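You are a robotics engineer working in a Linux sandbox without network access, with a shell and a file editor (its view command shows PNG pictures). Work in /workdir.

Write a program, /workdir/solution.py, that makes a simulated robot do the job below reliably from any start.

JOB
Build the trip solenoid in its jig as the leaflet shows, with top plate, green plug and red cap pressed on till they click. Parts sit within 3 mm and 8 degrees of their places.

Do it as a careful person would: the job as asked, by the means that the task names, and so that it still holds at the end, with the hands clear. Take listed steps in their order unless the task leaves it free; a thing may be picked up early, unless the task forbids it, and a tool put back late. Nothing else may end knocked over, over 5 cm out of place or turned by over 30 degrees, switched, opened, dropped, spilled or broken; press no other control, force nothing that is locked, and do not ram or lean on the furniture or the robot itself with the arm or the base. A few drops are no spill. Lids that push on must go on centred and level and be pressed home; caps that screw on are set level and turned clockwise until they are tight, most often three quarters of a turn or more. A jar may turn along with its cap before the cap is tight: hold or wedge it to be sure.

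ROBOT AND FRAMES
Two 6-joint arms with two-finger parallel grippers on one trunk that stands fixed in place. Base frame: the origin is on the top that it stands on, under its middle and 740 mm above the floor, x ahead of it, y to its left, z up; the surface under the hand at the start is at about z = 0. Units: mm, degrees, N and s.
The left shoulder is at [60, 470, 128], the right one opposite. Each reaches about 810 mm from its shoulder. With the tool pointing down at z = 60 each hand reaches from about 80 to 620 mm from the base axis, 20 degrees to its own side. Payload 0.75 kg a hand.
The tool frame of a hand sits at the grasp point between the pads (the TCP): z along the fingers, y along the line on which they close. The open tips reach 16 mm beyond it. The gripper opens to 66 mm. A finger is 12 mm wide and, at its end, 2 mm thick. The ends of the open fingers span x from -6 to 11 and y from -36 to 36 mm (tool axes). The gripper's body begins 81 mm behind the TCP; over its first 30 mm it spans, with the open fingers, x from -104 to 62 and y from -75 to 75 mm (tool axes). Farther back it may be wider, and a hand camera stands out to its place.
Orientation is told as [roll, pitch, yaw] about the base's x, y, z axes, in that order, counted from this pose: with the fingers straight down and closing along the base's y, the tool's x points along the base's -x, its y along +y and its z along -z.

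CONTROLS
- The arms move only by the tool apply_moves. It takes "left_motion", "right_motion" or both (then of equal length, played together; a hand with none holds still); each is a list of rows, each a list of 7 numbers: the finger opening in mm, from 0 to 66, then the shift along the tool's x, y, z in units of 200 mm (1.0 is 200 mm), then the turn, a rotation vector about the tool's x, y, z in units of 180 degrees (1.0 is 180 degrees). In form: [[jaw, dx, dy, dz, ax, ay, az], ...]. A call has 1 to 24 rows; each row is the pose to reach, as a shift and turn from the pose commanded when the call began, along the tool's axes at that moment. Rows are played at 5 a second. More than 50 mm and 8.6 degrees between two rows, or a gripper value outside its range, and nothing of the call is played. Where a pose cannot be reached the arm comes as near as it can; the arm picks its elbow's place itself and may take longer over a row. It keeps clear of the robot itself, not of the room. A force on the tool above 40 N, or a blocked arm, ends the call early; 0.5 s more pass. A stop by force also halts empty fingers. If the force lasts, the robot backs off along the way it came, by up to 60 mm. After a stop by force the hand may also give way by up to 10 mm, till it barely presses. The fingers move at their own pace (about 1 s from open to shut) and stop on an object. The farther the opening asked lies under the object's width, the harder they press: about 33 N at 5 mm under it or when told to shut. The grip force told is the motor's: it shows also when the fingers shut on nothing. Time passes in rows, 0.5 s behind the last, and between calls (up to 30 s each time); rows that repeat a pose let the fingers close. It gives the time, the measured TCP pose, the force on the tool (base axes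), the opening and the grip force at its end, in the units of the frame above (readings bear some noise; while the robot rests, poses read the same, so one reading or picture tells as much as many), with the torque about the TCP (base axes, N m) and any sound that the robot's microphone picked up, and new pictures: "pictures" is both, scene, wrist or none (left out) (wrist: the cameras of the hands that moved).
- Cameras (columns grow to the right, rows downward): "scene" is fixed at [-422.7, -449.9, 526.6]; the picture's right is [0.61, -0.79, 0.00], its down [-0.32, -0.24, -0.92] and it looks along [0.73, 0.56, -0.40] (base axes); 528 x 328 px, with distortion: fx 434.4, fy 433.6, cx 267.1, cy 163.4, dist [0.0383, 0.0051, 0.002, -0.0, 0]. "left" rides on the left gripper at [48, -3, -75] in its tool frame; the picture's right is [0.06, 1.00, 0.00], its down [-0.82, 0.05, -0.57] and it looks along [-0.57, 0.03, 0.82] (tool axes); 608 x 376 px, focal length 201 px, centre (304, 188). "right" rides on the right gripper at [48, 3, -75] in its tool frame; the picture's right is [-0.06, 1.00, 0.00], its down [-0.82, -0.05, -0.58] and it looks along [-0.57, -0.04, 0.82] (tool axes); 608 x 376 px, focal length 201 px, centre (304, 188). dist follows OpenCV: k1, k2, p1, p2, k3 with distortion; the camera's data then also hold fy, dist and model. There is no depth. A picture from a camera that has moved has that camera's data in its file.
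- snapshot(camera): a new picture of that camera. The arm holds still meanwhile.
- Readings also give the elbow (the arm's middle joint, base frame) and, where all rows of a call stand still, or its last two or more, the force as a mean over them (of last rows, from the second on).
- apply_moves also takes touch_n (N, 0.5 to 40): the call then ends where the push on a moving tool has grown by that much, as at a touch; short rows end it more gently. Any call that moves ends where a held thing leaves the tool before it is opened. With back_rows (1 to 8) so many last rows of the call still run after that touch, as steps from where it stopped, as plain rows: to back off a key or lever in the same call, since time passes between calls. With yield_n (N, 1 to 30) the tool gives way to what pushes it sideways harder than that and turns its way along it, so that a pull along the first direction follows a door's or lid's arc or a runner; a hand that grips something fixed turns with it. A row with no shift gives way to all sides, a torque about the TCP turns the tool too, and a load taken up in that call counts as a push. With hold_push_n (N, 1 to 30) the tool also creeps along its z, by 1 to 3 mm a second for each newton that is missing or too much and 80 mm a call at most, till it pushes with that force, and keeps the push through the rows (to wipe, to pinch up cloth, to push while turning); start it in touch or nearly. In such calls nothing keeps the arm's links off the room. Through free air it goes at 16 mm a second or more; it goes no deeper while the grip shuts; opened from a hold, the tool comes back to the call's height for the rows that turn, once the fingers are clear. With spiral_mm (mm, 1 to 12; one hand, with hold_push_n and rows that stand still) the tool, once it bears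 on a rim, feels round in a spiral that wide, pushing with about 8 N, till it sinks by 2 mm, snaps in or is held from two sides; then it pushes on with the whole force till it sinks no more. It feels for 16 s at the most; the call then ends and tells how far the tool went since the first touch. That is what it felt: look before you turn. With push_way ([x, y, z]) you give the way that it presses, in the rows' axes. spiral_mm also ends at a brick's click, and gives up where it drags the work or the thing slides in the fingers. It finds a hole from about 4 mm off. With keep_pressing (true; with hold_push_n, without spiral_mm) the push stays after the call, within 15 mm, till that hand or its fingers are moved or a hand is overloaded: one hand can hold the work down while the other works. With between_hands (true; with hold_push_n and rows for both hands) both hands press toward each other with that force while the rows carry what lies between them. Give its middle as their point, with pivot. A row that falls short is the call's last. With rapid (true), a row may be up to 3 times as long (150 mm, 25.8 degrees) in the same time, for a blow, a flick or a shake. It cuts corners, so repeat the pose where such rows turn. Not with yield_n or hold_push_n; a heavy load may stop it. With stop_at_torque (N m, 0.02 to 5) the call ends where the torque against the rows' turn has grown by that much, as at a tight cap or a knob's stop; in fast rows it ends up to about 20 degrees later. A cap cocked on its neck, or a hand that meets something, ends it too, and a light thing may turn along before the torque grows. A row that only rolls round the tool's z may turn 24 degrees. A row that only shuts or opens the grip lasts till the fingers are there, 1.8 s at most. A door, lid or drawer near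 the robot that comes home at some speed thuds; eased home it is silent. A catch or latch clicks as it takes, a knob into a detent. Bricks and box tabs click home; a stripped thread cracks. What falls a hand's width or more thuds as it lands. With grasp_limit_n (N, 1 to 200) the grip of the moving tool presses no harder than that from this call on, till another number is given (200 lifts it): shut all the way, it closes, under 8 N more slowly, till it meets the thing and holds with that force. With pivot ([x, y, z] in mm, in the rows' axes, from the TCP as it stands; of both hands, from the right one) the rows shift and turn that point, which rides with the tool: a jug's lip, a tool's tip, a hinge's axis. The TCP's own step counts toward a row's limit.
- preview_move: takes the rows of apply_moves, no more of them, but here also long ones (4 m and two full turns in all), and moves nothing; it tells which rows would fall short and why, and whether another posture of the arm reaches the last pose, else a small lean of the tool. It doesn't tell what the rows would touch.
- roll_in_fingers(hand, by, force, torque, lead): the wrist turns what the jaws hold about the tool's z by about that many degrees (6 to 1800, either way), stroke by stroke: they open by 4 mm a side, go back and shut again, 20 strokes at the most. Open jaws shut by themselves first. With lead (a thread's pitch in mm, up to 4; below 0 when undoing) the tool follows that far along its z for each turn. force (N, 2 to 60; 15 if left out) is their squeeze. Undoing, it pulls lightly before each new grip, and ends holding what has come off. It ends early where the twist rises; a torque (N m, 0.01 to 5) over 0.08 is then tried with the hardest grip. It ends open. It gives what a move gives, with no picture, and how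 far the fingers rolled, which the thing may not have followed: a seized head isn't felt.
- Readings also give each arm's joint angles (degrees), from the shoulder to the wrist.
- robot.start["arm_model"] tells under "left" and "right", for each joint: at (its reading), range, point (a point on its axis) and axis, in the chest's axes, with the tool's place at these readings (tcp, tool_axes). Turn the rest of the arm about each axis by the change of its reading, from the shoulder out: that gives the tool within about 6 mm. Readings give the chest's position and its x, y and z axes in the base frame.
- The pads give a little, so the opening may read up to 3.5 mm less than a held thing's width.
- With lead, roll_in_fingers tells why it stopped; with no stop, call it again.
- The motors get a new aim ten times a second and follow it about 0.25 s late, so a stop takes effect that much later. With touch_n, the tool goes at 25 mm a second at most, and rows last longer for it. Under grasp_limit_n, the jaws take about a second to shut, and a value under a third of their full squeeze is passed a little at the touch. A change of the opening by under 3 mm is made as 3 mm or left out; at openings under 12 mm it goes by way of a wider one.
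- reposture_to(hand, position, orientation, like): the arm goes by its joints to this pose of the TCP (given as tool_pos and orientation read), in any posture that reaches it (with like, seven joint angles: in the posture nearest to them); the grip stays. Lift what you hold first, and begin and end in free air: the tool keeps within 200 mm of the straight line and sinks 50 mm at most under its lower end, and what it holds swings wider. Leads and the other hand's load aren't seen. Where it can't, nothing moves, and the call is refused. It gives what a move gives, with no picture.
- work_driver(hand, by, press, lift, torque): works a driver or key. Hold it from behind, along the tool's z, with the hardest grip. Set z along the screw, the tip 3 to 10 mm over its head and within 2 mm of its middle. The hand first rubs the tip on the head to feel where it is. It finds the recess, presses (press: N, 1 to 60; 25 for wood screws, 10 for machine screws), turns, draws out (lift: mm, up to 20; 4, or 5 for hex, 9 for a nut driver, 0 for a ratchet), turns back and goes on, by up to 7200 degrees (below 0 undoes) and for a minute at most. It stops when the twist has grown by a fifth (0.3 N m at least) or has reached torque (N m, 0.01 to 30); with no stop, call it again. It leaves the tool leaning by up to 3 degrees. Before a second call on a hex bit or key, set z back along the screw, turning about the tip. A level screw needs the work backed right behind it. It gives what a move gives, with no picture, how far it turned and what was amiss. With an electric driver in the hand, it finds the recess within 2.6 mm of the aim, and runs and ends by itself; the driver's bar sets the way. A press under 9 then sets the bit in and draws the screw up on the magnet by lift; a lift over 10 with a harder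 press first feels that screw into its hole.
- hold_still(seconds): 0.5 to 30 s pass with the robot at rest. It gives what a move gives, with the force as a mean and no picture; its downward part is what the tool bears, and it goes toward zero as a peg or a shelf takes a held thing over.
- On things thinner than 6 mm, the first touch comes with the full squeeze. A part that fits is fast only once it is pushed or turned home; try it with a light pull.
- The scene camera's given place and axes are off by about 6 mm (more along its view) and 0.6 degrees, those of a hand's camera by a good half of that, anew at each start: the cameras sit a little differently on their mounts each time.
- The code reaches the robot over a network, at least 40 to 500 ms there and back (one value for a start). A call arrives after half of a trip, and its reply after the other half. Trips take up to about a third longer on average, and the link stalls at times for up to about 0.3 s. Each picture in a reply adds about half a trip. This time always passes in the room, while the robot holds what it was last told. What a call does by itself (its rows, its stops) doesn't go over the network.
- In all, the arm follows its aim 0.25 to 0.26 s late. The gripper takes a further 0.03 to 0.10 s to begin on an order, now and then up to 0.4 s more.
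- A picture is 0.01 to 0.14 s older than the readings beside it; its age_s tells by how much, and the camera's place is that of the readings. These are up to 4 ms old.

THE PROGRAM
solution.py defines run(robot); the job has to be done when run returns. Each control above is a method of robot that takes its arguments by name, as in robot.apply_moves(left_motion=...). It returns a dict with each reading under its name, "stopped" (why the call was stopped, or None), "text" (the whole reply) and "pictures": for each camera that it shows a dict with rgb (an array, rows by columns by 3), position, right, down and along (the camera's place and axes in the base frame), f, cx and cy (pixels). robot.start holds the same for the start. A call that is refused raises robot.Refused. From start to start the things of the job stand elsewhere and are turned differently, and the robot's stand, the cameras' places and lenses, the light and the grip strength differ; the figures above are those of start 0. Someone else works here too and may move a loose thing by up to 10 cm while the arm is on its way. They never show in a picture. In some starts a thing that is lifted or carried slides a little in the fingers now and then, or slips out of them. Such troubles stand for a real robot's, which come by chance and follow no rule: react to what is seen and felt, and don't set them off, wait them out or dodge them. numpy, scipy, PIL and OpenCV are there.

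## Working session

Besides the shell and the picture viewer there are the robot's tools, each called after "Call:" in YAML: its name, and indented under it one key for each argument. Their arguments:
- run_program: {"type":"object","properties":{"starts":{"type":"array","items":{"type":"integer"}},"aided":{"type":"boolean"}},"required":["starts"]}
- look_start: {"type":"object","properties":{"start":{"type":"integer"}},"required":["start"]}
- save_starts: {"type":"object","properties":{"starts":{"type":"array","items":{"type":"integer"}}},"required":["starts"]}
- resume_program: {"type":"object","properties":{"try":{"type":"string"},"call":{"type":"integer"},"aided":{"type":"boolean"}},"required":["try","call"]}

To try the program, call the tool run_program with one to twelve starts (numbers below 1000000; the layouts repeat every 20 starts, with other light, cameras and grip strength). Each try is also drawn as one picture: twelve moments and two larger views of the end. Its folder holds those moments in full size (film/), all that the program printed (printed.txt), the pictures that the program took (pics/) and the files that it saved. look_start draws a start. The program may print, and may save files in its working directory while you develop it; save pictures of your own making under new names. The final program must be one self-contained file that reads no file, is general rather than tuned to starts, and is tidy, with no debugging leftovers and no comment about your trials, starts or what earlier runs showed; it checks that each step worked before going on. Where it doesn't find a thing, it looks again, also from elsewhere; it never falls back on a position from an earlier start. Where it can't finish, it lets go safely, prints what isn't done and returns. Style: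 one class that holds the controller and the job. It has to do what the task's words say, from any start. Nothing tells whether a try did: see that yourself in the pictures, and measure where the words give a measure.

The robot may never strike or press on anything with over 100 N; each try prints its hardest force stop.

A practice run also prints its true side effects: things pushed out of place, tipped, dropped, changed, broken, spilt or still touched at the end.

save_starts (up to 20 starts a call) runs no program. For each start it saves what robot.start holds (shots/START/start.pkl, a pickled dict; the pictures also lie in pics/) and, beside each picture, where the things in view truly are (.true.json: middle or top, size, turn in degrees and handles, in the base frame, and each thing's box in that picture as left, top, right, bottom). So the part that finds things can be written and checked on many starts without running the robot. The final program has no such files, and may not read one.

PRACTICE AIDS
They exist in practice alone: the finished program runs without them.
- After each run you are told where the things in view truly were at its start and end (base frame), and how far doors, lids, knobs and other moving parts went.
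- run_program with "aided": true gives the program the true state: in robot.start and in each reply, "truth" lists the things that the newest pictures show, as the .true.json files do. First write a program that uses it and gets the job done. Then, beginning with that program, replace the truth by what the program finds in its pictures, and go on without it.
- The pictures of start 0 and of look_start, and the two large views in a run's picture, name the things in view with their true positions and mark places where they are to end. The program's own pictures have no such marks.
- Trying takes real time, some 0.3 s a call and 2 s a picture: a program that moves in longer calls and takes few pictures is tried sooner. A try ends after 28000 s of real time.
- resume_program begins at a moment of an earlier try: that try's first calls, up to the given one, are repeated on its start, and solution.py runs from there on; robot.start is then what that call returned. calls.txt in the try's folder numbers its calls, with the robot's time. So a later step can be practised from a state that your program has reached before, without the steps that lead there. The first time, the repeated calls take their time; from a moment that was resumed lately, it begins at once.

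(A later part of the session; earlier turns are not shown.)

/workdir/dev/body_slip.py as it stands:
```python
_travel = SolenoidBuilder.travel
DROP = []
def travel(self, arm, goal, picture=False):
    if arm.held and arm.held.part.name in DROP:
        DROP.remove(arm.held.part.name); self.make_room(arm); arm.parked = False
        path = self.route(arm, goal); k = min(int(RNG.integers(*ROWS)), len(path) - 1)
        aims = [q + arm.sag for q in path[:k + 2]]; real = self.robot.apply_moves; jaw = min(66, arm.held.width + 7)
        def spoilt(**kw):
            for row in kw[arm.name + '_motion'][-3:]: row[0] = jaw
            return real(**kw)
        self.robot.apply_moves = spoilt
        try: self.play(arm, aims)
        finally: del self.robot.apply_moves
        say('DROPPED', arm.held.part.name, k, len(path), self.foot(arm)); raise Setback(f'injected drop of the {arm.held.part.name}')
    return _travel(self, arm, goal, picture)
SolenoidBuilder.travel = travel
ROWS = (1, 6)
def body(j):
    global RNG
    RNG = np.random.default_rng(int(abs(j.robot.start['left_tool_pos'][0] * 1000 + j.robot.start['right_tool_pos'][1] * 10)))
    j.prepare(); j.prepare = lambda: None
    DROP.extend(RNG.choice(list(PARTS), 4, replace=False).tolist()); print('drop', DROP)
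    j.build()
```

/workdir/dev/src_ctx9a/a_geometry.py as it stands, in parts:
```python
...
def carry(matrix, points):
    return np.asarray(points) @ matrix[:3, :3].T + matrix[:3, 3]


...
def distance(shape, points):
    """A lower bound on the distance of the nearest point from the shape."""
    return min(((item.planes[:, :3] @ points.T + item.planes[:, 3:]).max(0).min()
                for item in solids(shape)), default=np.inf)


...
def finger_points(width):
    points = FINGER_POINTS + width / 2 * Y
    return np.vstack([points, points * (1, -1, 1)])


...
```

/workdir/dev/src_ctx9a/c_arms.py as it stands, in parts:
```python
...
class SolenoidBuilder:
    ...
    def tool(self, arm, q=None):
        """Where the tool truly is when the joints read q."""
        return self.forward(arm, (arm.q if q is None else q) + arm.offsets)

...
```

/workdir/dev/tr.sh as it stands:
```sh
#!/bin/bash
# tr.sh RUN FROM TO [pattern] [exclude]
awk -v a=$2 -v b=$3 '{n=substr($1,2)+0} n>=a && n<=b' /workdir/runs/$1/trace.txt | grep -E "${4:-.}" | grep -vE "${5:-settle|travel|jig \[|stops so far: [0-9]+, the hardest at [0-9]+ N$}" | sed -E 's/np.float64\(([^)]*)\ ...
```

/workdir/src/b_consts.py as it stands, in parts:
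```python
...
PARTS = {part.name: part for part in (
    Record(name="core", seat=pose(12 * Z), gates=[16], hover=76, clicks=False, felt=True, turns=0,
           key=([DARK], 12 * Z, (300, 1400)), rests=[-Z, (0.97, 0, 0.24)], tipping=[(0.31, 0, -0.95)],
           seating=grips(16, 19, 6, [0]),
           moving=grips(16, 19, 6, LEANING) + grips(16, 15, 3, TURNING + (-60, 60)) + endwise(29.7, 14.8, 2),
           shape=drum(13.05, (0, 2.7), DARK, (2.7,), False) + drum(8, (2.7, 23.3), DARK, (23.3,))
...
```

Call:
run_program:
  starts: [417,400,401,402,403,404,405,406]
  aided: true

```text
start 417: the program ran to its end; ended at 960 s after 385 calls; force stops 0; side effects: none; picture: runs/042_start417/film.png
truly, at the start (base frame, mm): iron core middle [121.0, 1.0, 16.0], turned -112.0 degrees; return spring middle [165.0, -81.0, 8.0], turned -177.0 degrees; solenoid coil middle [121.0, 72.0, 24.0], turned -50.0 degrees; solenoid plunger middle [180.0, -30.0, 24.0], turned -102.0 degrees; top plate middle [215.0, -139.0, 8.0], turned 180.0 degrees; terminal plug middle [254.0, -30.0, 7.0], turned -166.0 degrees; striker cap middle [144.0, -129.0, 9.0], turned -177.0 degrees; leaflet middle [452.0, -3.0, 133.0], turned -107.0 degrees; solenoid yoke middle [242.0, 50.0, 41.0], turned -90.0 degrees
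truly, at the end (base frame, mm): solenoid coil middle [241.0, 49.0, 40.0], turned -89.0 degrees; top plate middle [250.0, 50.0, 73.0], turned 90.0 degrees; terminal plug middle [220.0, 49.0, 43.0], turned 91.0 degrees; striker cap middle [250.0, 50.0, 99.0], turned 19.0 degrees; solenoid yoke middle [242.0, 50.0, 41.0], turned -90.0 degrees
drop ['plug', 'coil', 'cap', 'plate']
Trying again: injected drop of the coil
Trying again: injected drop of the plate
Trying again: injected drop of the plug
Trying again: injected drop of the cap
The solenoid is built.
calls 385 t 960.0 cpu 63 seated ['core', 'spring', 'coil', 'plunger', 'plate', 'plug', 'cap']

start 400: the program ran to its end; ended at 995 s after 384 calls; force stops 0; side effects: none; picture: runs/042_start400/film.png
truly, at the start (base frame, mm): iron core middle [272.0, 44.0, 16.0], turned -66.0 degrees; return spring middle [360.0, -120.0, 8.0], turned -20.0 degrees; solenoid coil middle [215.0, 229.0, 24.0], turned 73.0 degrees; solenoid plunger middle [143.0, -105.0, 24.0], turned 98.0 degrees; top plate middle [342.0, -270.0, 8.0], turned 27.0 degrees; terminal plug middle [338.0, -73.0, 7.0], turned -34.0 degrees; striker cap middle [209.0, -145.0, 9.0], turned 147.0 degrees; solenoid yoke middle [342.0, 50.0, 41.0], turned -90.0 degrees; leaflet middle [604.0, 113.0, 133.0], turned -105.0 degrees
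truly, at the end (base frame, mm): solenoid coil middle [342.0, 49.0, 40.0], turned -89.0 degrees; top plate middle [350.0, 50.0, 73.0], turned 90.0 degrees; terminal plug middle [320.0, 49.0, 43.0], turned 90.0 degrees; striker cap middle [351.0, 49.0, 99.0], turned 162.0 degrees; solenoid yoke middle [342.0, 50.0, 41.0], turned -90.0 degrees
drop ['plate', 'plunger', 'plug', 'spring']
Trying again: injected drop of the spring
Trying again: injected drop of the plunger
Trying again: injected drop of the plate
Trying again: injected drop of the plug
The solenoid is built.
calls 384 t 994.9 cpu 54 seated ['core', 'spring', 'coil', 'plunger', 'plate', 'plug', 'cap']

start 401: the program ran to its end; ended at 964 s after 333 calls; force stops 0; side effects: none; picture: runs/042_start401/film.png
truly, at the start (base frame, mm): iron core middle [322.0, -225.0, 16.0], turned 76.0 degrees; return spring middle [451.0, -54.0, 8.0], turned 118.0 degrees; solenoid coil middle [393.0, -152.0, 24.0], turned -98.0 degrees; solenoid plunger middle [454.0, 47.0, 24.0], turned -45.0 degrees; top plate middle [282.0, 68.0, 8.0], turned 133.0 degrees; terminal plug middle [300.0, -323.0, 7.0], turned 109.0 degrees; striker cap middle [203.0, -162.0, 9.0], turned 32.0 degrees; solenoid yoke middle [342.0, -50.0, 41.0], turned -90.0 degrees; leaflet middle [580.0, -152.0, 133.0], turned -90.0 degrees
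truly, at the end (base frame, mm): solenoid coil middle [340.0, -50.0, 40.0], turned -88.0 degrees; solenoid plunger middle [350.0, -50.0, 76.0], turned -88.0 degrees; top plate middle [350.0, -50.0, 73.0], turned -90.0 degrees; terminal plug middle [319.0, -51.0, 43.0], turned -88.0 degrees; striker cap middle [350.0, -50.0, 99.0], turned 33.0 degrees; solenoid yoke middle [342.0, -50.0, 41.0], turned -90.0 degrees; leaflet middle [580.0, -152.0, 133.0], turned -90.0 degrees
drop ['plate', 'cap', 'spring', 'plunger']
Trying again: injected drop of the spring
Trying again: the coil is not where it was
Trying again: injected drop of the plunger
Trying again: injected drop of the plate
Trying again: injected drop of the cap
The solenoid is built.
calls 333 t 963.9 cpu 50 seated ['core', 'spring', 'coil', 'plunger', 'plate', 'plug', 'cap']

start 402: the program ran to its end; ended at 350 s after 109 calls; force stops 0; side effects: none; picture: runs/042_start402/film.png
truly, at the start (base frame, mm): iron core middle [110.0, 66.0, 16.0], turned -39.0 degrees; return spring middle [201.0, -65.0, 8.0], turned 69.0 degrees; solenoid coil middle [150.0, 153.0, 24.0], turned -83.0 degrees; solenoid plunger middle [130.0, -40.0, 24.0], turned 27.0 degrees; top plate middle [174.0, -142.0, 8.0], turned -160.0 degrees; terminal plug middle [69.0, -135.0, 7.0], turned 129.0 degrees; striker cap middle [279.0, -60.0, 9.0], turned -19.0 degrees; leaflet middle [443.0, 58.0, 133.0], turned -85.0 degrees; solenoid yoke middle [192.0, 50.0, 41.0], turned -90.0 degrees
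truly, at the end (base frame, mm): iron core middle [110.0, 62.0, 16.0], turned -41.0 degrees; return spring middle [201.0, -65.0, 8.0], turned 69.0 degrees; solenoid coil middle [150.0, 153.0, 24.0], turned -83.0 degrees; solenoid plunger middle [130.0, -40.0, 24.0], turned 27.0 degrees; top plate middle [174.0, -142.0, 8.0], turned -160.0 degrees; terminal plug middle [69.0, -135.0, 7.0], turned 129.0 degrees; striker cap middle [279.0, -60.0, 9.0], turned -19.0 degrees; solenoid yoke middle [192.0, 50.0, 41.0], turned -90.0 degrees; leaflet middle [443.0, 58.0, 133.0], turned -85.0 degrees
drop ['core', 'plug', 'plate', 'cap']
Trying again: injected drop of the core
Trying again: the core is not where it was
Trying again: the core is not where it was
Trying again: the core is not where it was
Trying again: the core is not where it was
Trying again: the core is not where it was
Trying again: the core is not where it was
Trying again: the core is not where it was
Trying again: the core is not where it was
Trying again: the core is not where it was
Trying again: the core is not where it was
Trying again: the core is not where it was
Trying again: the core is not where it was
Trying again: the core is not where it was
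Trying again: the core is not where it was
Trying again: the core is not where it was
Not done, as too many tries have failed. Still to be put in: core, spring, coil, plunger, plate, plug, cap.
calls 109 t 349.9 cpu 28 seated []

start 403: the program ran to its end; ended at 2033 s after 837 calls; force stops 3, the hardest at 40 N; side effects: none; picture: runs/042_start403/film.png
truly, at the start (base frame, mm): iron core middle [149.0, 104.0, 16.0], turned 14.0 degrees; return spring middle [337.0, 121.0, 8.0], turned -165.0 degrees; solenoid coil middle [312.0, 199.0, 24.0], turned 176.0 degrees; solenoid plunger middle [293.0, 130.0, 24.0], turned 119.0 degrees; top plate middle [105.0, -124.0, 8.0], turned -163.0 degrees; terminal plug middle [274.0, -36.0, 7.0], turned 30.0 degrees; striker cap middle [417.0, 191.0, 9.0], turned -47.0 degrees; solenoid yoke middle [342.0, 50.0, 41.0], turned -90.0 degrees; leaflet middle [572.0, 102.0, 133.0], turned -88.0 degrees
truly, at the end (base frame, mm): return spring middle [364.0, 147.0, 7.0], turned -87.0 degrees; solenoid coil middle [341.0, 50.0, 40.0], turned -89.0 degrees; top plate middle [350.0, 50.0, 73.0], turned -90.0 degrees; terminal plug middle [319.0, 50.0, 43.0], turned 92.0 degrees; striker cap middle [350.0, 51.0, 90.0], turned 55.0 degrees; solenoid yoke middle [342.0, 50.0, 41.0], turned -90.0 degrees
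drop ['core', 'spring', 'coil', 'plunger']
Trying again: injected drop of the core
Trying again: injected drop of the spring
Trying again: injected drop of the coil
Trying again: injected drop of the plunger
Trying again: the cap is not held as it seems
Trying again: the cap is not held as it seems
Trying again: the cap is not held as it seems
Trying again: the cap is not held as it seems
Trying again: the cap is not held as it seems
Trying again: the cap is not held as it seems
Trying again: the cap is not held as it seems
Trying again: the cap is not held as it seems
Trying again: the cap is not held as it seems
Trying again: the cap is not held as it seems
Trying again: the cap is not held as it seems
Trying again: the cap is not held as it seems
Trying again: the cap is not held as it seems
Trying again: the cap is not held as it seems
Trying again: the cap is not held as it seems
Not done, as too many tries have failed. Still to be put in: .
calls 837 t 2033.5 cpu 93 seated ['core', 'spring', 'coil', 'plunger', 'plate', 'plug', 'cap']

start 404: the program ran to its end; ended at 1036 s after 326 calls; force stops 14, the hardest at 41 N; side effects: none; picture: runs/042_start404/film.png
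truly, at the start (base frame, mm): iron core middle [179.0, 149.0, 16.0], turned 39.0 degrees; return spring middle [130.0, -70.0, 8.0], turned -1.0 degrees; solenoid coil middle [194.0, 274.0, 24.0], turned -114.0 degrees; solenoid plunger middle [287.0, -105.0, 24.0], turned -133.0 degrees; top plate middle [196.0, -123.0, 8.0], turned -7.0 degrees; terminal plug middle [249.0, 146.0, 7.0], turned -174.0 degrees; striker cap middle [315.0, 45.0, 9.0], turned -74.0 degrees; solenoid yoke middle [242.0, 50.0, 41.0], turned -90.0 degrees; leaflet middle [470.0, 108.0, 133.0], turned -86.0 degrees
truly, at the end (base frame, mm): iron core middle [250.0, 51.0, 27.0], turned 29.0 degrees; return spring middle [250.0, 51.0, 44.0], turned 22.0 degrees; solenoid coil middle [199.0, 350.0, 21.0], turned -180.0 degrees; solenoid plunger middle [287.0, -105.0, 24.0], turned -133.0 degrees; top plate middle [196.0, -123.0, 8.0], turned -7.0 degrees; terminal plug middle [249.0, 146.0, 7.0], turned -174.0 degrees; striker cap middle [285.0, 230.0, 9.0], turned 61.0 degrees; leaflet middle [470.0, 108.0, 133.0], turned -86.0 degrees; solenoid yoke middle [241.0, 50.0, 41.0], turned -90.0 degrees
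 limit at 40 N (the readings are from after the stop); the commanded pose is now the measured one)
Trying again: the left arm was stopped (stopped in row 6 (left hand): the force on the tool passed its limit at 40 N (the readings are from after the stop); the commanded pose is now the measured one)
Trying again: the left arm was stopped (stopped in row 7 (left hand): the force on the tool passed its limit at 40 N (the readings are from after the stop); the commanded pose is now the measured one)
Trying again: the left arm was stopped (stopped in row 6 (left hand): the force on the tool passed its limit at 40 N (the readings are from after the stop); the commanded pose is now the measured one)
Trying again: the left arm was stopped (stopped in row 6 (left hand): the force on the tool passed its limit at 40 N (the readings are from after the stop); the commanded pose is now the measured one)
Trying again: the left arm was stopped (stopped in row 6 (left hand): the force on the tool passed its limit at 41 N (the readings are from after the stop); the commanded pose is now the measured one)
Trying again: the left arm was stopped (stopped in row 6 (left hand): the force on the tool passed its limit at 40 N (the readings are from after the stop); the commanded pose is now the measured one)
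Trying again: the left arm was stopped (stopped in row 6 (left hand): the force on the tool passed its limit at 40 N (the readings are from after the stop); the commanded pose is now the measured one)
Trying again: the left arm was stopped (stopped in row 7 (left hand): the force on the tool passed its limit at 40 N (the readings are from after the stop); the commanded pose is now the measured one)
Trying again: the left arm was stopped (stopped in row 6 (left hand): the force on the tool passed its limit at 40 N (the readings are from after the stop); the commanded pose is now the measured one)
Trying again: the coil is not where it was
Trying again: the left arm was stopped (stopped in row 7 (left hand): the force on the tool passed its limit at 40 N (the readings are from after the stop); the commanded pose is now the measured one)
Trying again: the left arm was stopped (stopped in row 7 (left hand): the force on the tool passed its limit at 40 N (the readings are from after the stop); the commanded pose is now the measured one)
Not done, as too many tries have failed. Still to be put in: coil, plunger, plate, plug, cap.
calls 326 t 1036.1 cpu 132 seated ['core', 'spring']

start 405: the program ran to its end; ended at 1276 s after 451 calls; force stops 0; side effects: none; picture: runs/042_start405/film.png
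truly, at the start (base frame, mm): iron core middle [373.0, 36.0, 16.0], turned -145.0 degrees; return spring middle [189.0, 315.0, 8.0], turned 73.0 degrees; solenoid coil middle [249.0, -24.0, 24.0], turned -160.0 degrees; solenoid plunger middle [356.0, -138.0, 24.0], turned 170.0 degrees; top plate middle [355.0, -65.0, 8.0], turned 74.0 degrees; terminal plug middle [301.0, -156.0, 7.0], turned 43.0 degrees; striker cap middle [144.0, -157.0, 9.0], turned 36.0 degrees; solenoid yoke middle [292.0, 100.0, 41.0], turned -90.0 degrees; leaflet middle [567.0, 101.0, 133.0], turned -101.0 degrees
truly, at the end (base frame, mm): solenoid coil middle [291.0, 100.0, 40.0], turned -90.0 degrees; top plate middle [300.0, 100.0, 73.0], turned 90.0 degrees; terminal plug middle [270.0, 100.0, 43.0], turned 90.0 degrees; striker cap middle [300.0, 100.0, 99.0], turned 39.0 degrees; solenoid yoke middle [292.0, 100.0, 41.0], turned -90.0 degrees
drop ['plunger', 'cap', 'core', 'coil']
Trying again: injected drop of the core
Trying again: the spring is not where it was
Trying again: injected drop of the coil
Trying again: injected drop of the plunger
Trying again: injected drop of the cap
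The solenoid is built.
calls 451 t 1276.1 cpu 74 seated ['core', 'spring', 'coil', 'plunger', 'plate', 'plug', 'cap']

start 406: the program ran to its end; ended at 930 s after 385 calls; force stops 0; side effects: none; picture: runs/042_start406/film.png
truly, at the start (base frame, mm): iron core middle [348.0, -21.0, 16.0], turned 105.0 degrees; return spring middle [146.0, 73.0, 8.0], turned -129.0 degrees; solenoid coil middle [201.0, 176.0, 24.0], turned 112.0 degrees; solenoid plunger middle [313.0, 231.0, 24.0], turned -156.0 degrees; top plate middle [216.0, -147.0, 8.0], turned 154.0 degrees; terminal plug middle [253.0, -62.0, 7.0], turned 168.0 degrees; striker cap middle [200.0, -10.0, 9.0], turned -29.0 degrees; solenoid yoke middle [292.0, 50.0, 41.0], turned -90.0 degrees; leaflet middle [550.0, -17.0, 133.0], turned -90.0 degrees
truly, at the end (base frame, mm): solenoid coil middle [292.0, 50.0, 40.0], turned -89.0 degrees; top plate middle [300.0, 50.0, 73.0], turned 90.0 degrees; terminal plug middle [270.0, 50.0, 43.0], turned -89.0 degrees; striker cap middle [300.0, 51.0, 99.0], turned -27.0 degrees; solenoid yoke middle [292.0, 50.0, 41.0], turned -90.0 degrees
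drop ['plate', 'spring', 'cap', 'core']
Trying again: injected drop of the core
Trying again: injected drop of the spring
Trying again: injected drop of the plate
Trying again: injected drop of the cap
The solenoid is built.
calls 385 t 930.4 cpu 56 seated ['core', 'spring', 'coil', 'plunger', 'plate', 'plug', 'cap']
```

```bash
cd /workdir; echo 402; W=200 dev/tr.sh 042_start402 24 48; echo 403; W=200 dev/tr.sh 042_start403 40 140 "DROPPED|PLAN|EXAMINE|INJIG|cand|SETBACK|STATE|let_go"; echo 404; W=200 dev/tr.sh 042_start404 90 165 "DROPPED|PLAN|EXAMINE|INJIG|cand|advance|STATE|let_go|track|hold|ASKEW"
```

```text
402
[24] track core [104.42 66.13 -2.45] moved [-0.53 -0.5 -2.45 -0. ] score 0.67 sup 0.70/140 truth@24 [110, 66, 16] z[0, 31] tilt0 yaw-39.0
[25] track core [104.48 65.59 -2.71] moved [0.06 -0.54 -0.26 -0. ] score 0.74 sup 0.77/139 truth@25 [110, 66, 16] z[0, 31] tilt0 yaw-39.0
[26] track core [104.54 65.37 -2.95] moved [0.05 -0.21 -0.24 0. ] score 0.73 sup 0.77/139 truth@26 [110, 66, 16] z[0, 31] tilt0 yaw-39.0
[27] hold w14.8 [1.7 -0.06 29.9 ] axis [-0.05 0.28] d [-0.08 -0.04 0.02 0.21 -0.05 -0. ] sup 0.78/105 truth@27 [110, 66, 16] z[0, 31] tilt0 yaw-39.0
[28] hold w14.8 [1.68 -0.06 29.92] axis [-0.07 0.11] d [-0.03 0. 0.02 -0.17 0.02 0. ] sup 0.64/106 truth@28 [109, 64, 39] z[23, 55] tilt1 yaw-39.0
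[29] DROPPED core 5 11 [161.48 54.87 83.7 ]
[29] advance SETBACK injected drop of the core
[33] INJIG core [-0.74 -0.16 3.95 -0.11 -0.16 -0. ] [0.28, 0.41] truth@33 [110, 62, 16] z[0, 31] tilt0 yaw-41.0
[33] PLAN core left seats cost 7.3 tilt 0
[35] cand core [(0.87, 106, 63)]
[35] track core [208.15 34.85 16.02] moved [14.48 -14.81 0.07 0. ] score 0.03 sup 0.15/93 truth@35 [110, 62, 16] z[0, 31] tilt0 yaw-41.0
[35] advance SETBACK the core is not where it was
[39] INJIG core [-0.79 0.37 3.93 -0.05 -0.07 0. ] [0.17, 0.51] truth@39 [110, 62, 16] z[0, 31] tilt0 yaw-41.0
[39] PLAN core left seats cost 7.3 tilt 0
[40] cand core [(0.87, 108, 62)]
[40] track core [208.65 35.24 15.9 ] moved [14.46 -14.04 -0.03 0. ] score 0.04 sup 0.21/109 truth@40 [110, 62, 16] z[0, 31] tilt0 yaw-41.0
[40] advance SETBACK the core is not where it was
[44] INJIG core [-0.91 0.49 3.91 -0.13 -0.2 0. ] [0.14, 0.53] truth@44 [110, 62, 16] z[0, 31] tilt0 yaw-41.0
[44] PLAN core left seats cost 7.2 tilt 0
[45] cand core [(0.89, 107, 62)]
[45] track core [209.25 41.51 15.9 ] moved [13.4 -8.41 -0.01 -0. ] score 0.03 sup 0.16/122 truth@45 [110, 62, 16] z[0, 31] tilt0 yaw-41.0
[45] advance SETBACK the core is not where it was
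403
[49] cand spring [(0.58, 267, 389)]
[57] let_go core truth@57 [253, 270, 16] z[0, 31] tilt0 yaw33.0
[61] EXAMINE core [248.75 270.34 0.36] -> [251.69 269.91 0. ] up [-0. -0. 1.] [{1: 0.4, 0: 0.53}, {1: 0.35, 0: 0.68}] truth@61 [253, 270, 16] z[0, 31] tilt0 yaw33.0
[61] PLAN core left seats cost 4.0 tilt 0
[94] let_go core truth@94 [351, 49, 27] z[11, 42] tilt0 yaw-11.0
[94] INJIG core [0.58 0.05 0.01 0.08 0.15 0. ] [0.6] truth@94 [351, 49, 27] z[11, 42] tilt0 yaw-11.0
[94] STATE spring 94 t 249.3
[94] PLAN spring left seats cost 4.8 tilt 0
[101] DROPPED spring 4 10 [345.1 74.05 98.41]
[101] advance SETBACK injected drop of the spring
[105] INJIG spring [0.44 -0.27 0.05 0.06 0.09 -0. ] [0.37, 0.23] truth@105 [364, 147, 7] z[-3, 16] tilt90 yaw-87.0
[105] STATE coil 105 t 274.7
[105] PLAN coil left seats cost 3.0 tilt 0
[116] DROPPED coil 2 21 [310.06 185.91 90.24]
[116] advance SETBACK injected drop of the coil
[122] cand coil [(0.78, 300, 166), (0.77, 299, 165), (0.76, 298, 166)]
[124] EXAMINE coil [299.95 166.26 0.05] -> [298.89 165.51 0.13] up [0. 0. 1.] [{1: 0.18, 0: 0.62, 2: 0.47}, {2: 0.63, 0: 0.7}] truth@124 [302, 175, 24] z[0, 48] tilt0 yaw172.0
[124] PLAN coil left [290. 240. 0.05] cost 7.2 tilt 0
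[137] let_go coil truth@137 [283, 239, 24] z[0, 48] tilt0 yaw-90.0
[137] PLAN coil left seats cost 2.1 tilt 0
404
[91] cand spring [(0.69, 55, -123), (0.65, 56, -132)]
[94] EXAMINE spring [54.9 -123.01 0. ] -> [55.74 -124.22 0. ] up [-0. -0. 1.] [{1: 0.59, 0: 0.67}, {1: 0.33, 0: 0.51}] truth@94 [59, -123, 8] z[0, 16] tilt0 yaw2.0
[94] PLAN spring right seats cost 3.6 tilt 0
[95] track spring [55.77 -123.25 -1.29] moved [0.03 0.97 -1.29 0. ] score 0.50 sup 0.69/105 truth@95 [59, -123, 8] z[0, 16] tilt0 yaw2.0
[96] track spring [55.74 -122.47 -3.78] moved [-0.02 0.77 -2.49 -0. ] score 0.45 sup 0.63/104 truth@96 [59, -123, 8] z[0, 16] tilt0 yaw2.0
[97] track spring [55.61 -122.65 -2.15] moved [-0.13 -0.17 1.63 0. ] score 0.50 sup 0.66/104 truth@97 [59, -123, 8] z[0, 16] tilt0 yaw2.0
[100] hold w12.2 [2.06 -0.22 22.9 ] axis [-0.27 0.12] d [0.15 -0.2 0. -0.01 0.09 0.01] sup 0.65/80 truth@100 [58, -122, 8] z[0, 16] tilt1 yaw7.0
[101] hold w12.2 [2.17 -0.41 22.9 ] axis [-0.25 0.08] d [0.11 -0.19 0. -0.04 -0.02 0. ] sup 0.69/81 truth@101 [58, -122, 40] z[32, 48] tilt1 yaw7.0
[102] hold w12.2 [2.09 -0.14 22.9 ] axis [0.1 0.19] d [-0.08 0.27 0. 0.11 -0.35 -0. ] sup 0.62/81 truth@102 [249, 48, 88] z[80, 96] tilt0 yaw23.0
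[119] hold w12.2 [2.97 -0.11 21.43] axis [-0.13 0.35] d [0.15 -0.03 -0.01 0.16 0.24 0.01] sup 0.72/83 truth@119 [250, 50, 52] z[44, 60] tilt1 yaw22.0
[131] let_go spring truth@131 [250, 51, 44] z[36, 52] tilt0 yaw22.0
[131] INJIG spring [0.08 0.59 0.03 -0.11 0.08 0. ] [0.66] truth@131 [250, 51, 44] z[36, 52] tilt0 yaw22.0
[131] STATE coil 131 t 340.2
[131] PLAN coil left seats cost 2.1 tilt 0
[134] track coil [198.06 270.85 -1.13] moved [-0.69 2.44 -1.18 5.81] score 0.69 sup 0.80/370 truth@134 [194, 274, 24] z[0, 48] tilt0 yaw-114.0
[135] track coil [198.1 270.88 -1.01] moved [0.04 0.02 0.12 -0.02] score 0.71 sup 0.82/376 truth@135 [194, 274, 24] z[0, 48] tilt0 yaw-114.0
[136] track coil [198.22 271.04 -0.96] moved [0.12 0.16 0.05 0.02] score 0.71 sup 0.77/388 truth@136 [194, 274, 24] z[0, 48] tilt0 yaw-114.0
[140] hold w38.6 [0.8 0.31 44.52] axis [0.58 -0.41] d [-0.07 0.08 -0.07 0.01 -0.17 -0.04] sup 0.80/377 truth@140 [194, 274, 24] z[0, 48] tilt0 yaw-114.0
[141] hold w38.6 [0.89 0.3 44.47] axis [0.45 -0.39] d [0.09 -0.01 -0.04 0.03 0.13 -0.12] sup 0.84/377 truth@141 [192, 276, 56] z[32, 81] tilt1 yaw-114.0
[142] DROPPED coil 5 15 [213.39 200.88 93.73]
[142] advance SETBACK injected drop of the coil
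[147] cand coil [(0.82, 189, 325), (0.8, 195, 320)]
[151] EXAMINE coil [188.59 324.69 21. ] -> [190.86 325. 21.03] up [0.4 0.92 -0. ] [{2: 0.2, 1: 0.68, 0: 0.18}, {1: 0.67}] truth@151 [197, 350, 21] z[0, 42] tilt90 yaw-180.0
[151] PLAN coil left [160. 170. 21.] cost 18.1 tilt 50
[153] track coil [191.03 326.64 20.1 ] moved [0.17 1.64 -0.93 -0.05] score 0.69 sup 0.77/379 truth@153 [197, 350, 21] z[0, 42] tilt90 yaw-180.0
[154] track coil [191.12 326.23 20.1 ] moved [0.08 -0.41 -0. -0.13] score 0.70 sup 0.82/387 truth@154 [197, 350, 21] z[0, 42] tilt90 yaw-180.0
[155] advance SETBACK the left arm was stopped (stopped in row 6 (left hand): the force on the tool passed its limit at 40 N (the readings are from after the stop); the commanded pose is now the measu
[163] EXAMINE coil [190.86 325. 21.03] -> [191.28 325.08 21.02] up [0.39 0.92 -0. ] [{0: 0.15, 1: 0.68, 2: 0.17}, {1: 0.71}] truth@163 [197, 350, 21] z[0, 42] tilt90 yaw179.0
[163] PLAN coil left [160. 170. 21.] cost 18.1 tilt 50
[165] track coil [191.07 326.45 20.17] moved [-0.21 1.37 -0.86 -0.45] score 0.73 sup 0.79/402 truth@165 [197, 350, 21] z[0, 42] tilt90 yaw179.0
```

```bash
cd /workdir && W=250 dev/tr.sh 042_start404 151 160 . XXX; ls runs/042_start404/film; ls runs/042_start404/pics | grep png | awk -F_ '$1>=150 && $1<=160'; ls runs/042_start403/pics | grep png | awk -F_ '$1>=93 && $1<=106';  ls runs/042_start402/pics | grep png | awk -F_ '$1>=32 && $1<=34'; python - <<'E'
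import cv2,glob,numpy as np
g=lambda r,n: cv2.imread(glob.glob(f'runs/042_start{r}/pics/{n:03d}_*.png')[0])
f=sorted(glob.glob('runs/042_start404/film/*.png'))
ims=[g(404,153),g(404,154),cv2.resize(cv2.imread(f[7]),(608,376)),cv2.resize(cv2.imread(f[9]),(608,376)),g(403,105),g(402,33)]
cv2.imwrite('pics/m.png',np.vstack([np.hstack(ims[i:i+2]) for i in (0,2,4)]))
E
```

```text
[151] travel left [192.39 352.52 81.75] err [0.31 -0.8 -0.42]
[151] EXAMINE coil [188.59 324.69 21. ] -> [190.86 325. 21.03] up [0.4 0.92 -0. ] [{2: 0.2, 1: 0.68, 0: 0.18}, {1: 0.67}] truth@151 [197, 350, 21] z[0, 42] tilt90 yaw-180.0
[151] CALIB [247.57 50.66] [0.49 -0.25 0.68 -0.64 0.57 -1.87] [-0.61 -0.26 0.66 1.51 0.04 -1.69] 18
[151] PLAN coil left [160. 170. 21.] cost 18.1 tilt 50
[153] travel left [199.46 344.84 72.29] err [-0.77 -0.98 -1.33]
[153] track coil [191.03 326.64 20.1 ] moved [0.17 1.64 -0.93 -0.05] score 0.69 sup 0.77/379 truth@153 [197, 350, 21] z[0, 42] tilt90 yaw-180.0
[154] track coil [191.12 326.23 20.1 ] moved [0.08 -0.41 -0. -0.13] score 0.70 sup 0.82/387 truth@154 [197, 350, 21] z[0, 42] tilt90 yaw-180.0
[155] TEXT stopped in row 6 (left hand): the force on the tool passed its limit at 40 N (the readings are from after the stop); the commanded pose is now the measured one
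[155] play SETBACK the left arm was stopped (stopped in row 6 (left hand): the force on the tool passed its limit at 40 N (the readings are from after the stop); the commanded pose is now the measured one)
[155] advance SETBACK the left arm was stopped (stopped in row 6 (left hand): the force on the tool passed its limit at 40 N (the readings are from after the stop); the commanded pose is now the measured one)
00_0s.png
01_43s.png
02_94s.png
03_117s.png
04_172s.png
05_239s.png
06_332s.png
07_465s.png
08_648s.png
09_766s.png
10_899s.png
11_1036s.png
152_right.png
105_left.png
032_right.png
033_right.pngTraceback (most recent call last):
  File "<stdin>", line 4, in <module>
  File "<stdin>", line 2, in <lambda>
IndexError: list index out of range
```

```bash
cd /workdir && ls runs/042_start404/pics | grep png | tr '\n' ' ' | cut -c1-700; python - <<'E'
import cv2,glob,numpy as np
g=lambda r,n: cv2.imread(glob.glob(f'runs/042_start{r}/pics/{n:03d}_*.png')[0])
f=sorted(glob.glob('runs/042_start404/film/*.png'))
ims=[cv2.resize(cv2.imread(f[k]),(608,376)) for k in (7,8,9,10)]+[g(403,105),g(402,33)]
cv2.imwrite('pics/m.png',np.vstack([np.hstack(ims[i:i+2]) for i in (0,2,4)]))
E
```

```text
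000_left.png 000_right.png 000_scene.png 008_left.png 009_left.png 011_left.png 012_left.png 014_left.png 015_left.png 016_left.png 018_left.png 022_right.png 023_right.png 025_right.png 026_right.png 028_right.png 029_right.png 030_right.png 032_right.png 037_left.png 039_left.png 040_left.png 043_left.png 044_left.png 048_left.png 057_left.png 058_left.png 059_left.png 061_left.png 063_left.png 064_left.png 070_left.png 072_left.png 073_left.png 075_left.png 076_left.png 078_left.png 079_left.png 081_left.png 082_left.png 084_left.png 098_left.png 107_left.png 108_left.png 114_right.png 117_left.png 120_right.png 121_right.png 124_right.png 125_right.png 126_right.png 127_right.png 131_rig
```

View /workdir/pics/m.png

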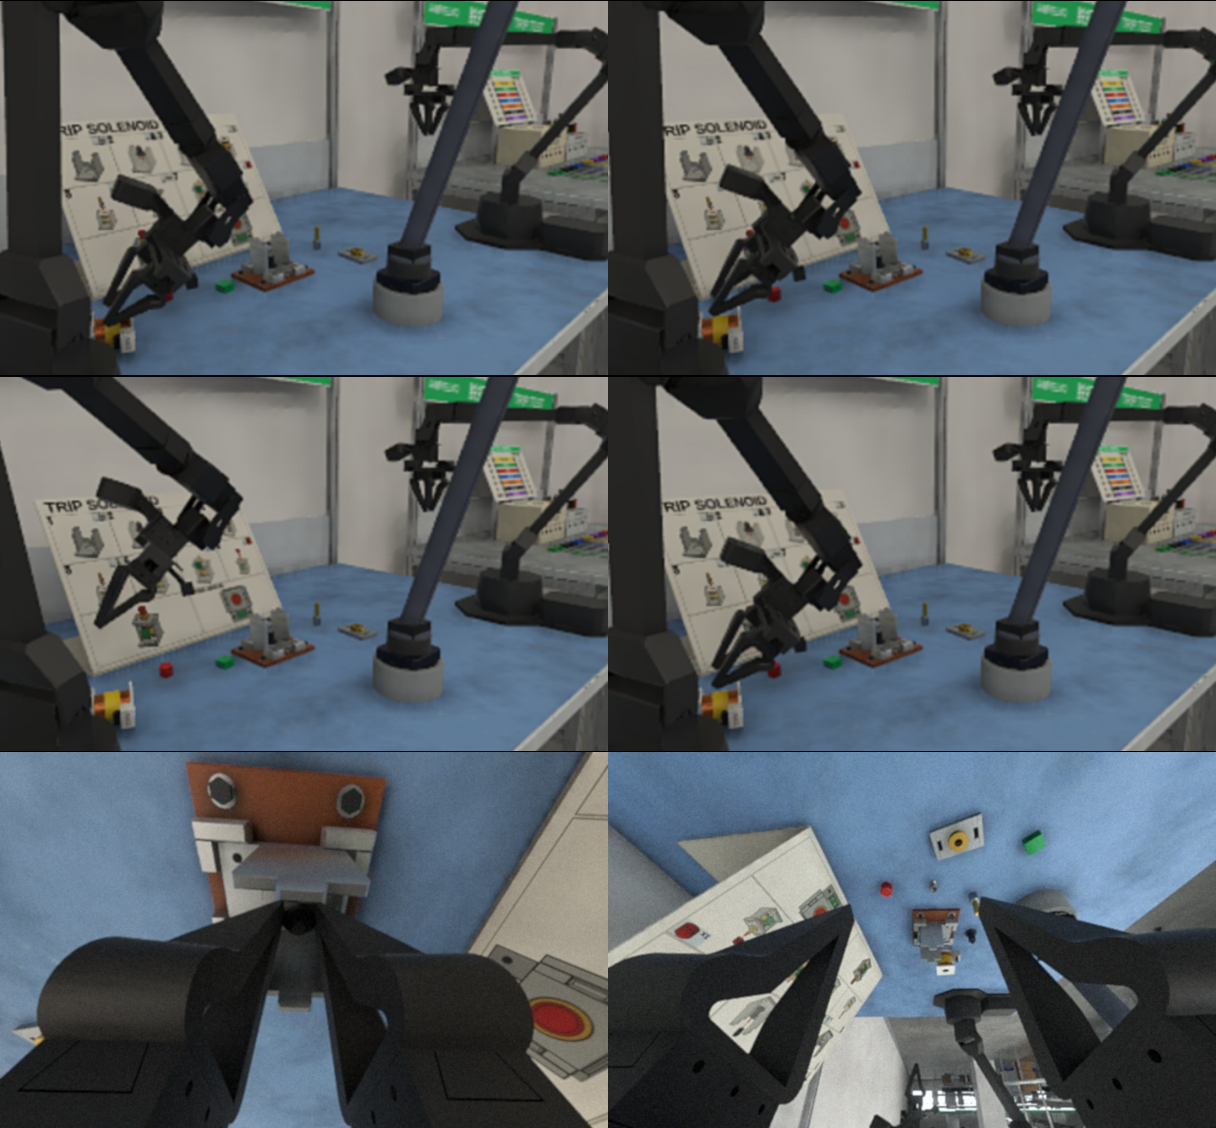

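```bash
cd /workdir && cat > dev/selfhit.py <<'E'
from lib import *
j=SolenoidBuilder
for p in PARTS.values():
    out=[]
    for i,g in enumerate(p.seating+p.moving):
        pts=carry(g.tool,finger_points(min(66,g.width+14))); d=distance(p.shape,pts); shut=distance(p.shape,carry(g.tool,finger_points(g.width)))
        if d<4 or shut<-1: out.append(f"{i}: w{g.width} app {g.tool[:3,2].round(2)} close {g.tool[:3,1].round()} open {d:.1f} shut {shut:.1f}")
    print(p.name,len(p.seating+p.moving)); [print('   ',o) for o in out]
E
cd dev && python selfhit.py; cd ..; grep -l "def pic" dev/*.py; tail -22 dev/lib.py; head -20 dev/askew.py
```

```text
core 17
    3: w16 app [0.64 0.   0.77] close [0. 1. 0.] open 2.0 shut -0.3
    4: w16 app [0.77 0.   0.64] close [0. 1. 0.] open 2.2 shut -0.2
    11: w16 app [-0.77  0.    0.64] close [0. 1. 0.] open 2.1 shut 0.1
    12: w16 app [-0.64  0.    0.77] close [0. 1. 0.] open 2.0 shut -0.8
spring 15
coil 54
    24: w42 app [0.   0.64 0.77] close [-1.  0.  0.] open -7.0 shut -7.4
    25: w42 app [0.   0.77 0.64] close [-1.  0.  0.] open -3.9 shut -3.9
    26: w42 app [0. 1. 0.] close [-1.  0.  0.] open -0.1 shut -0.1
    27: w42 app [ 0.    0.77 -0.64] close [-1.  0.  0.] open 0.4 shut -0.0
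    28: w42 app [ 0.    0.64 -0.77] close [-1.  0.  0.] open 0.6 shut 0.0
    29: w42 app [-0.   -0.64 -0.77] close [-1.  0.  0.] open 1.6 shut -0.0
    30: w42 app [-0.   -0.77 -0.64] close [-1.  0.  0.] open 1.7 shut 0.0
    31: w42 app [-0. -1. -0.] close [-1.  0.  0.] open -0.1 shut -0.1
    32: w42 app [-0.   -0.77  0.64] close [-1.  0.  0.] open -5.1 shut -5.1
    33: w42 app [-0.   -0.64  0.77] close [-1.  0.  0.] open -6.6 shut -6.6
    44: w42 app [-0.   -0.64  0.77] close [ 1. -0.  0.] open -7.0 shut -7.4
    45: w42 app [-0.   -0.77  0.64] close [ 1. -0.  0.] open -3.9 shut -3.9
    46: w42 app [-0. -1.  0.] close [ 1. -0.  0.] open -0.1 shut -0.1
    47: w42 app [-0.   -0.77 -0.64] close [ 1. -0.  0.] open 0.4 shut -0.0
    48: w42 app [-0.   -0.64 -0.77] close [ 1. -0.  0.] open 0.6 shut 0.0
    49: w42 app [ 0.    0.64 -0.77] close [ 1. -0.  0.] open 1.6 shut -0.0
    50: w42 app [ 0.    0.77 -0.64] close [ 1. -0.  0.] open 1.7 shut -0.0
    51: w42 app [ 0.  1. -0.] close [ 1. -0.  0.] open -0.1 shut -0.1
    52: w42 app [0.   0.77 0.64] close [ 1. -0.  0.] open -5.1 shut -5.1
    53: w42 app [0.   0.64 0.77] close [ 1. -0.  0.] open -6.6 shut -6.6
plunger 15
plate 21
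    0: w25.6 app [ 0.  0. -1.] close [0. 1. 0.] open 1.2 shut 0.2
    1: w25.6 app [ 0.  0. -1.] close [-0.  1.  0.] open 1.2 shut 0.2
    2: w25.6 app [ 0.  0. -1.] close [-1.  1.  0.] open 1.3 shut 0.2
    3: w25.6 app [ 0.  0. -1.] close [-1.  0.  0.] open 1.3 shut 0.2
    4: w25.6 app [-0.  0. -1.] close [-1. -0.  0.] open 1.3 shut 0.2
    5: w25.6 app [-0.  0. -1.] close [-0. -1.  0.] open 1.2 shut 0.2
    6: w25.6 app [ 0.34  0.   -0.94] close [0. 1. 0.] open 0.5 shut 0.1
    7: w25.6 app [-0.34  0.   -0.94] close [0. 1. 0.] open 1.0 shut 0.1
    8: w25.6 app [ 0.3   0.17 -0.94] close [-0.  1.  0.] open 0.5 shut 0.2
    9: w25.6 app [-0.3  -0.17 -0.94] close [-0.  1.  0.] open 1.1 shut 0.2
    10: w25.6 app [ 0.17  0.3  -0.94] close [-1.  1.  0.] open 0.5 shut 0.2
    11: w25.6 app [-0.17 -0.3  -0.94] close [-1.  1.  0.] open 1.1 shut 0.2
    12: w25.6 app [ 0.    0.34 -0.94] close [-1.  0.  0.] open 0.5 shut 0.1
    13: w25.6 app [-0.   -0.34 -0.94] close [-1.  0.  0.] open 1.1 shut 0.1
    14: w25.6 app [-0.17  0.3  -0.94] close [-1. -0.  0.] open 0.5 shut 0.2
    15: w25.6 app [ 0.17 -0.3  -0.94] close [-1. -0.  0.] open 1.1 shut 0.2
    16: w25.6 app [-0.3   0.17 -0.94] close [-0. -1.  0.] open 0.5 shut 0.2
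    17: w25.6 app [ 0.3  -0.17 -0.94] close [-0. -1.  0.] open 1.1 shut 0.2
plug 38
cap 15
dev/body_drop.py
    """yields (run, record, builder, shot) from data.pkl files"""
    global ST
    ST=ST or load('011_start21')[0]
    for f in sorted(sum((glob.glob(f'runs/{p}/data.pkl') for p in pattern.split()),[])):
        run=f.split('/')[1]
        files=[x for x in sorted(glob.glob(f'runs/{run}/pics/*.json'),key=lambda x:int(os.path.basename(x).split('_')[0])) if 'scene' not in x and 'true' not in x and not os.path.basename(x).startswith('000')]
        pos=np.array([json.load(open(x))['position'] for x in files]); k=-1; last=None; skip=0
        j0=SolenoidBuilder(Record(start=ST))
        for d in pickle.load(open(f,'rb'))[0]:
            if 'k' in d:
                a=[a for a in j0.arms if a.name==d['arm']][0]; P=(j0.forward(a,d['q'])@a.mount)[:3,3]
                while d['k']+skip+1<len(pos) and norm(pos[d['k']+skip]-P)>9: skip+=1
                k=d['k']+skip
            elif d['n']!=last:
                a=[a for a in j0.arms if a.name==d['arm']][0]; e=norm(pos-(j0.forward(a,d['q'])@a.mount)[:3,3],axis=1); e[:k+1]=999
                k=int(np.argmax(e<e.min()+.15)); last=d['n']
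            if kinds and d['kind'] not in kinds or names and d['name'] not in names: continue
            j=SolenoidBuilder(Record(start=ST)); a=[a for a in j.arms if a.name==d['arm']][0]
            a.mount,a.offsets,a.links,a.shoulder,a.q,a.width=d['mount'],d['offsets'],d['links'],d['shoulder'],d['q'],d['width']
            j.jig,j.leaflet,j.loose,j.seated=d['jig'],d['leaflet'],d['loose'],{n:PARTS[n].seat for n in d['seated']}
            rgb=np.array(Image.open(files[k][:-4]+'png').convert('RGB'))
            yield run,Record(**d),j,Record(arm=a,q=a.q,width=a.width,rgb=rgb,focal=d['focal'],centre=d['centre'],labels=None,edges=None,n=d['n'])
from lib import *
ims=[]
for run,d,j,shot in data(sys.argv[1],['examine'],sys.argv[2].split(',')):
    part=PARTS[d.name]; view=j.view(shot,j.scenery(d.name)); middle=carry(d.guess,corners_of(part.shape).mean(0)); t0=time.time()
    fits=[j.track_askew(part,view,g,8) for place in j.patches(part,view) if norm((place-middle)[:2])<45 for _,g in j.guesses(part,view,place,SLANTS)[:12]]
    fits.sort(key=lambda f:-f.score); t=d.truth.get(d.name,{})
    print(run,d.n,d.name,f'{time.time()-t0:.0f}s',[(round(float(f.score),2),round(angle(f.pose[:3,2],Z))) for f in fits[:6]],fits and carry(fits[0].pose,corners_of(part.shape).mean(0)).round(),t.get('centre'),t.get('tilt'))
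    if fits: ims.append(txt(overlay(j,view,placed(part.shape,fits[0].pose),size=260),f'{d.n} {fits[0].score:.2f}'))
sheet(ims[:18],6)
```

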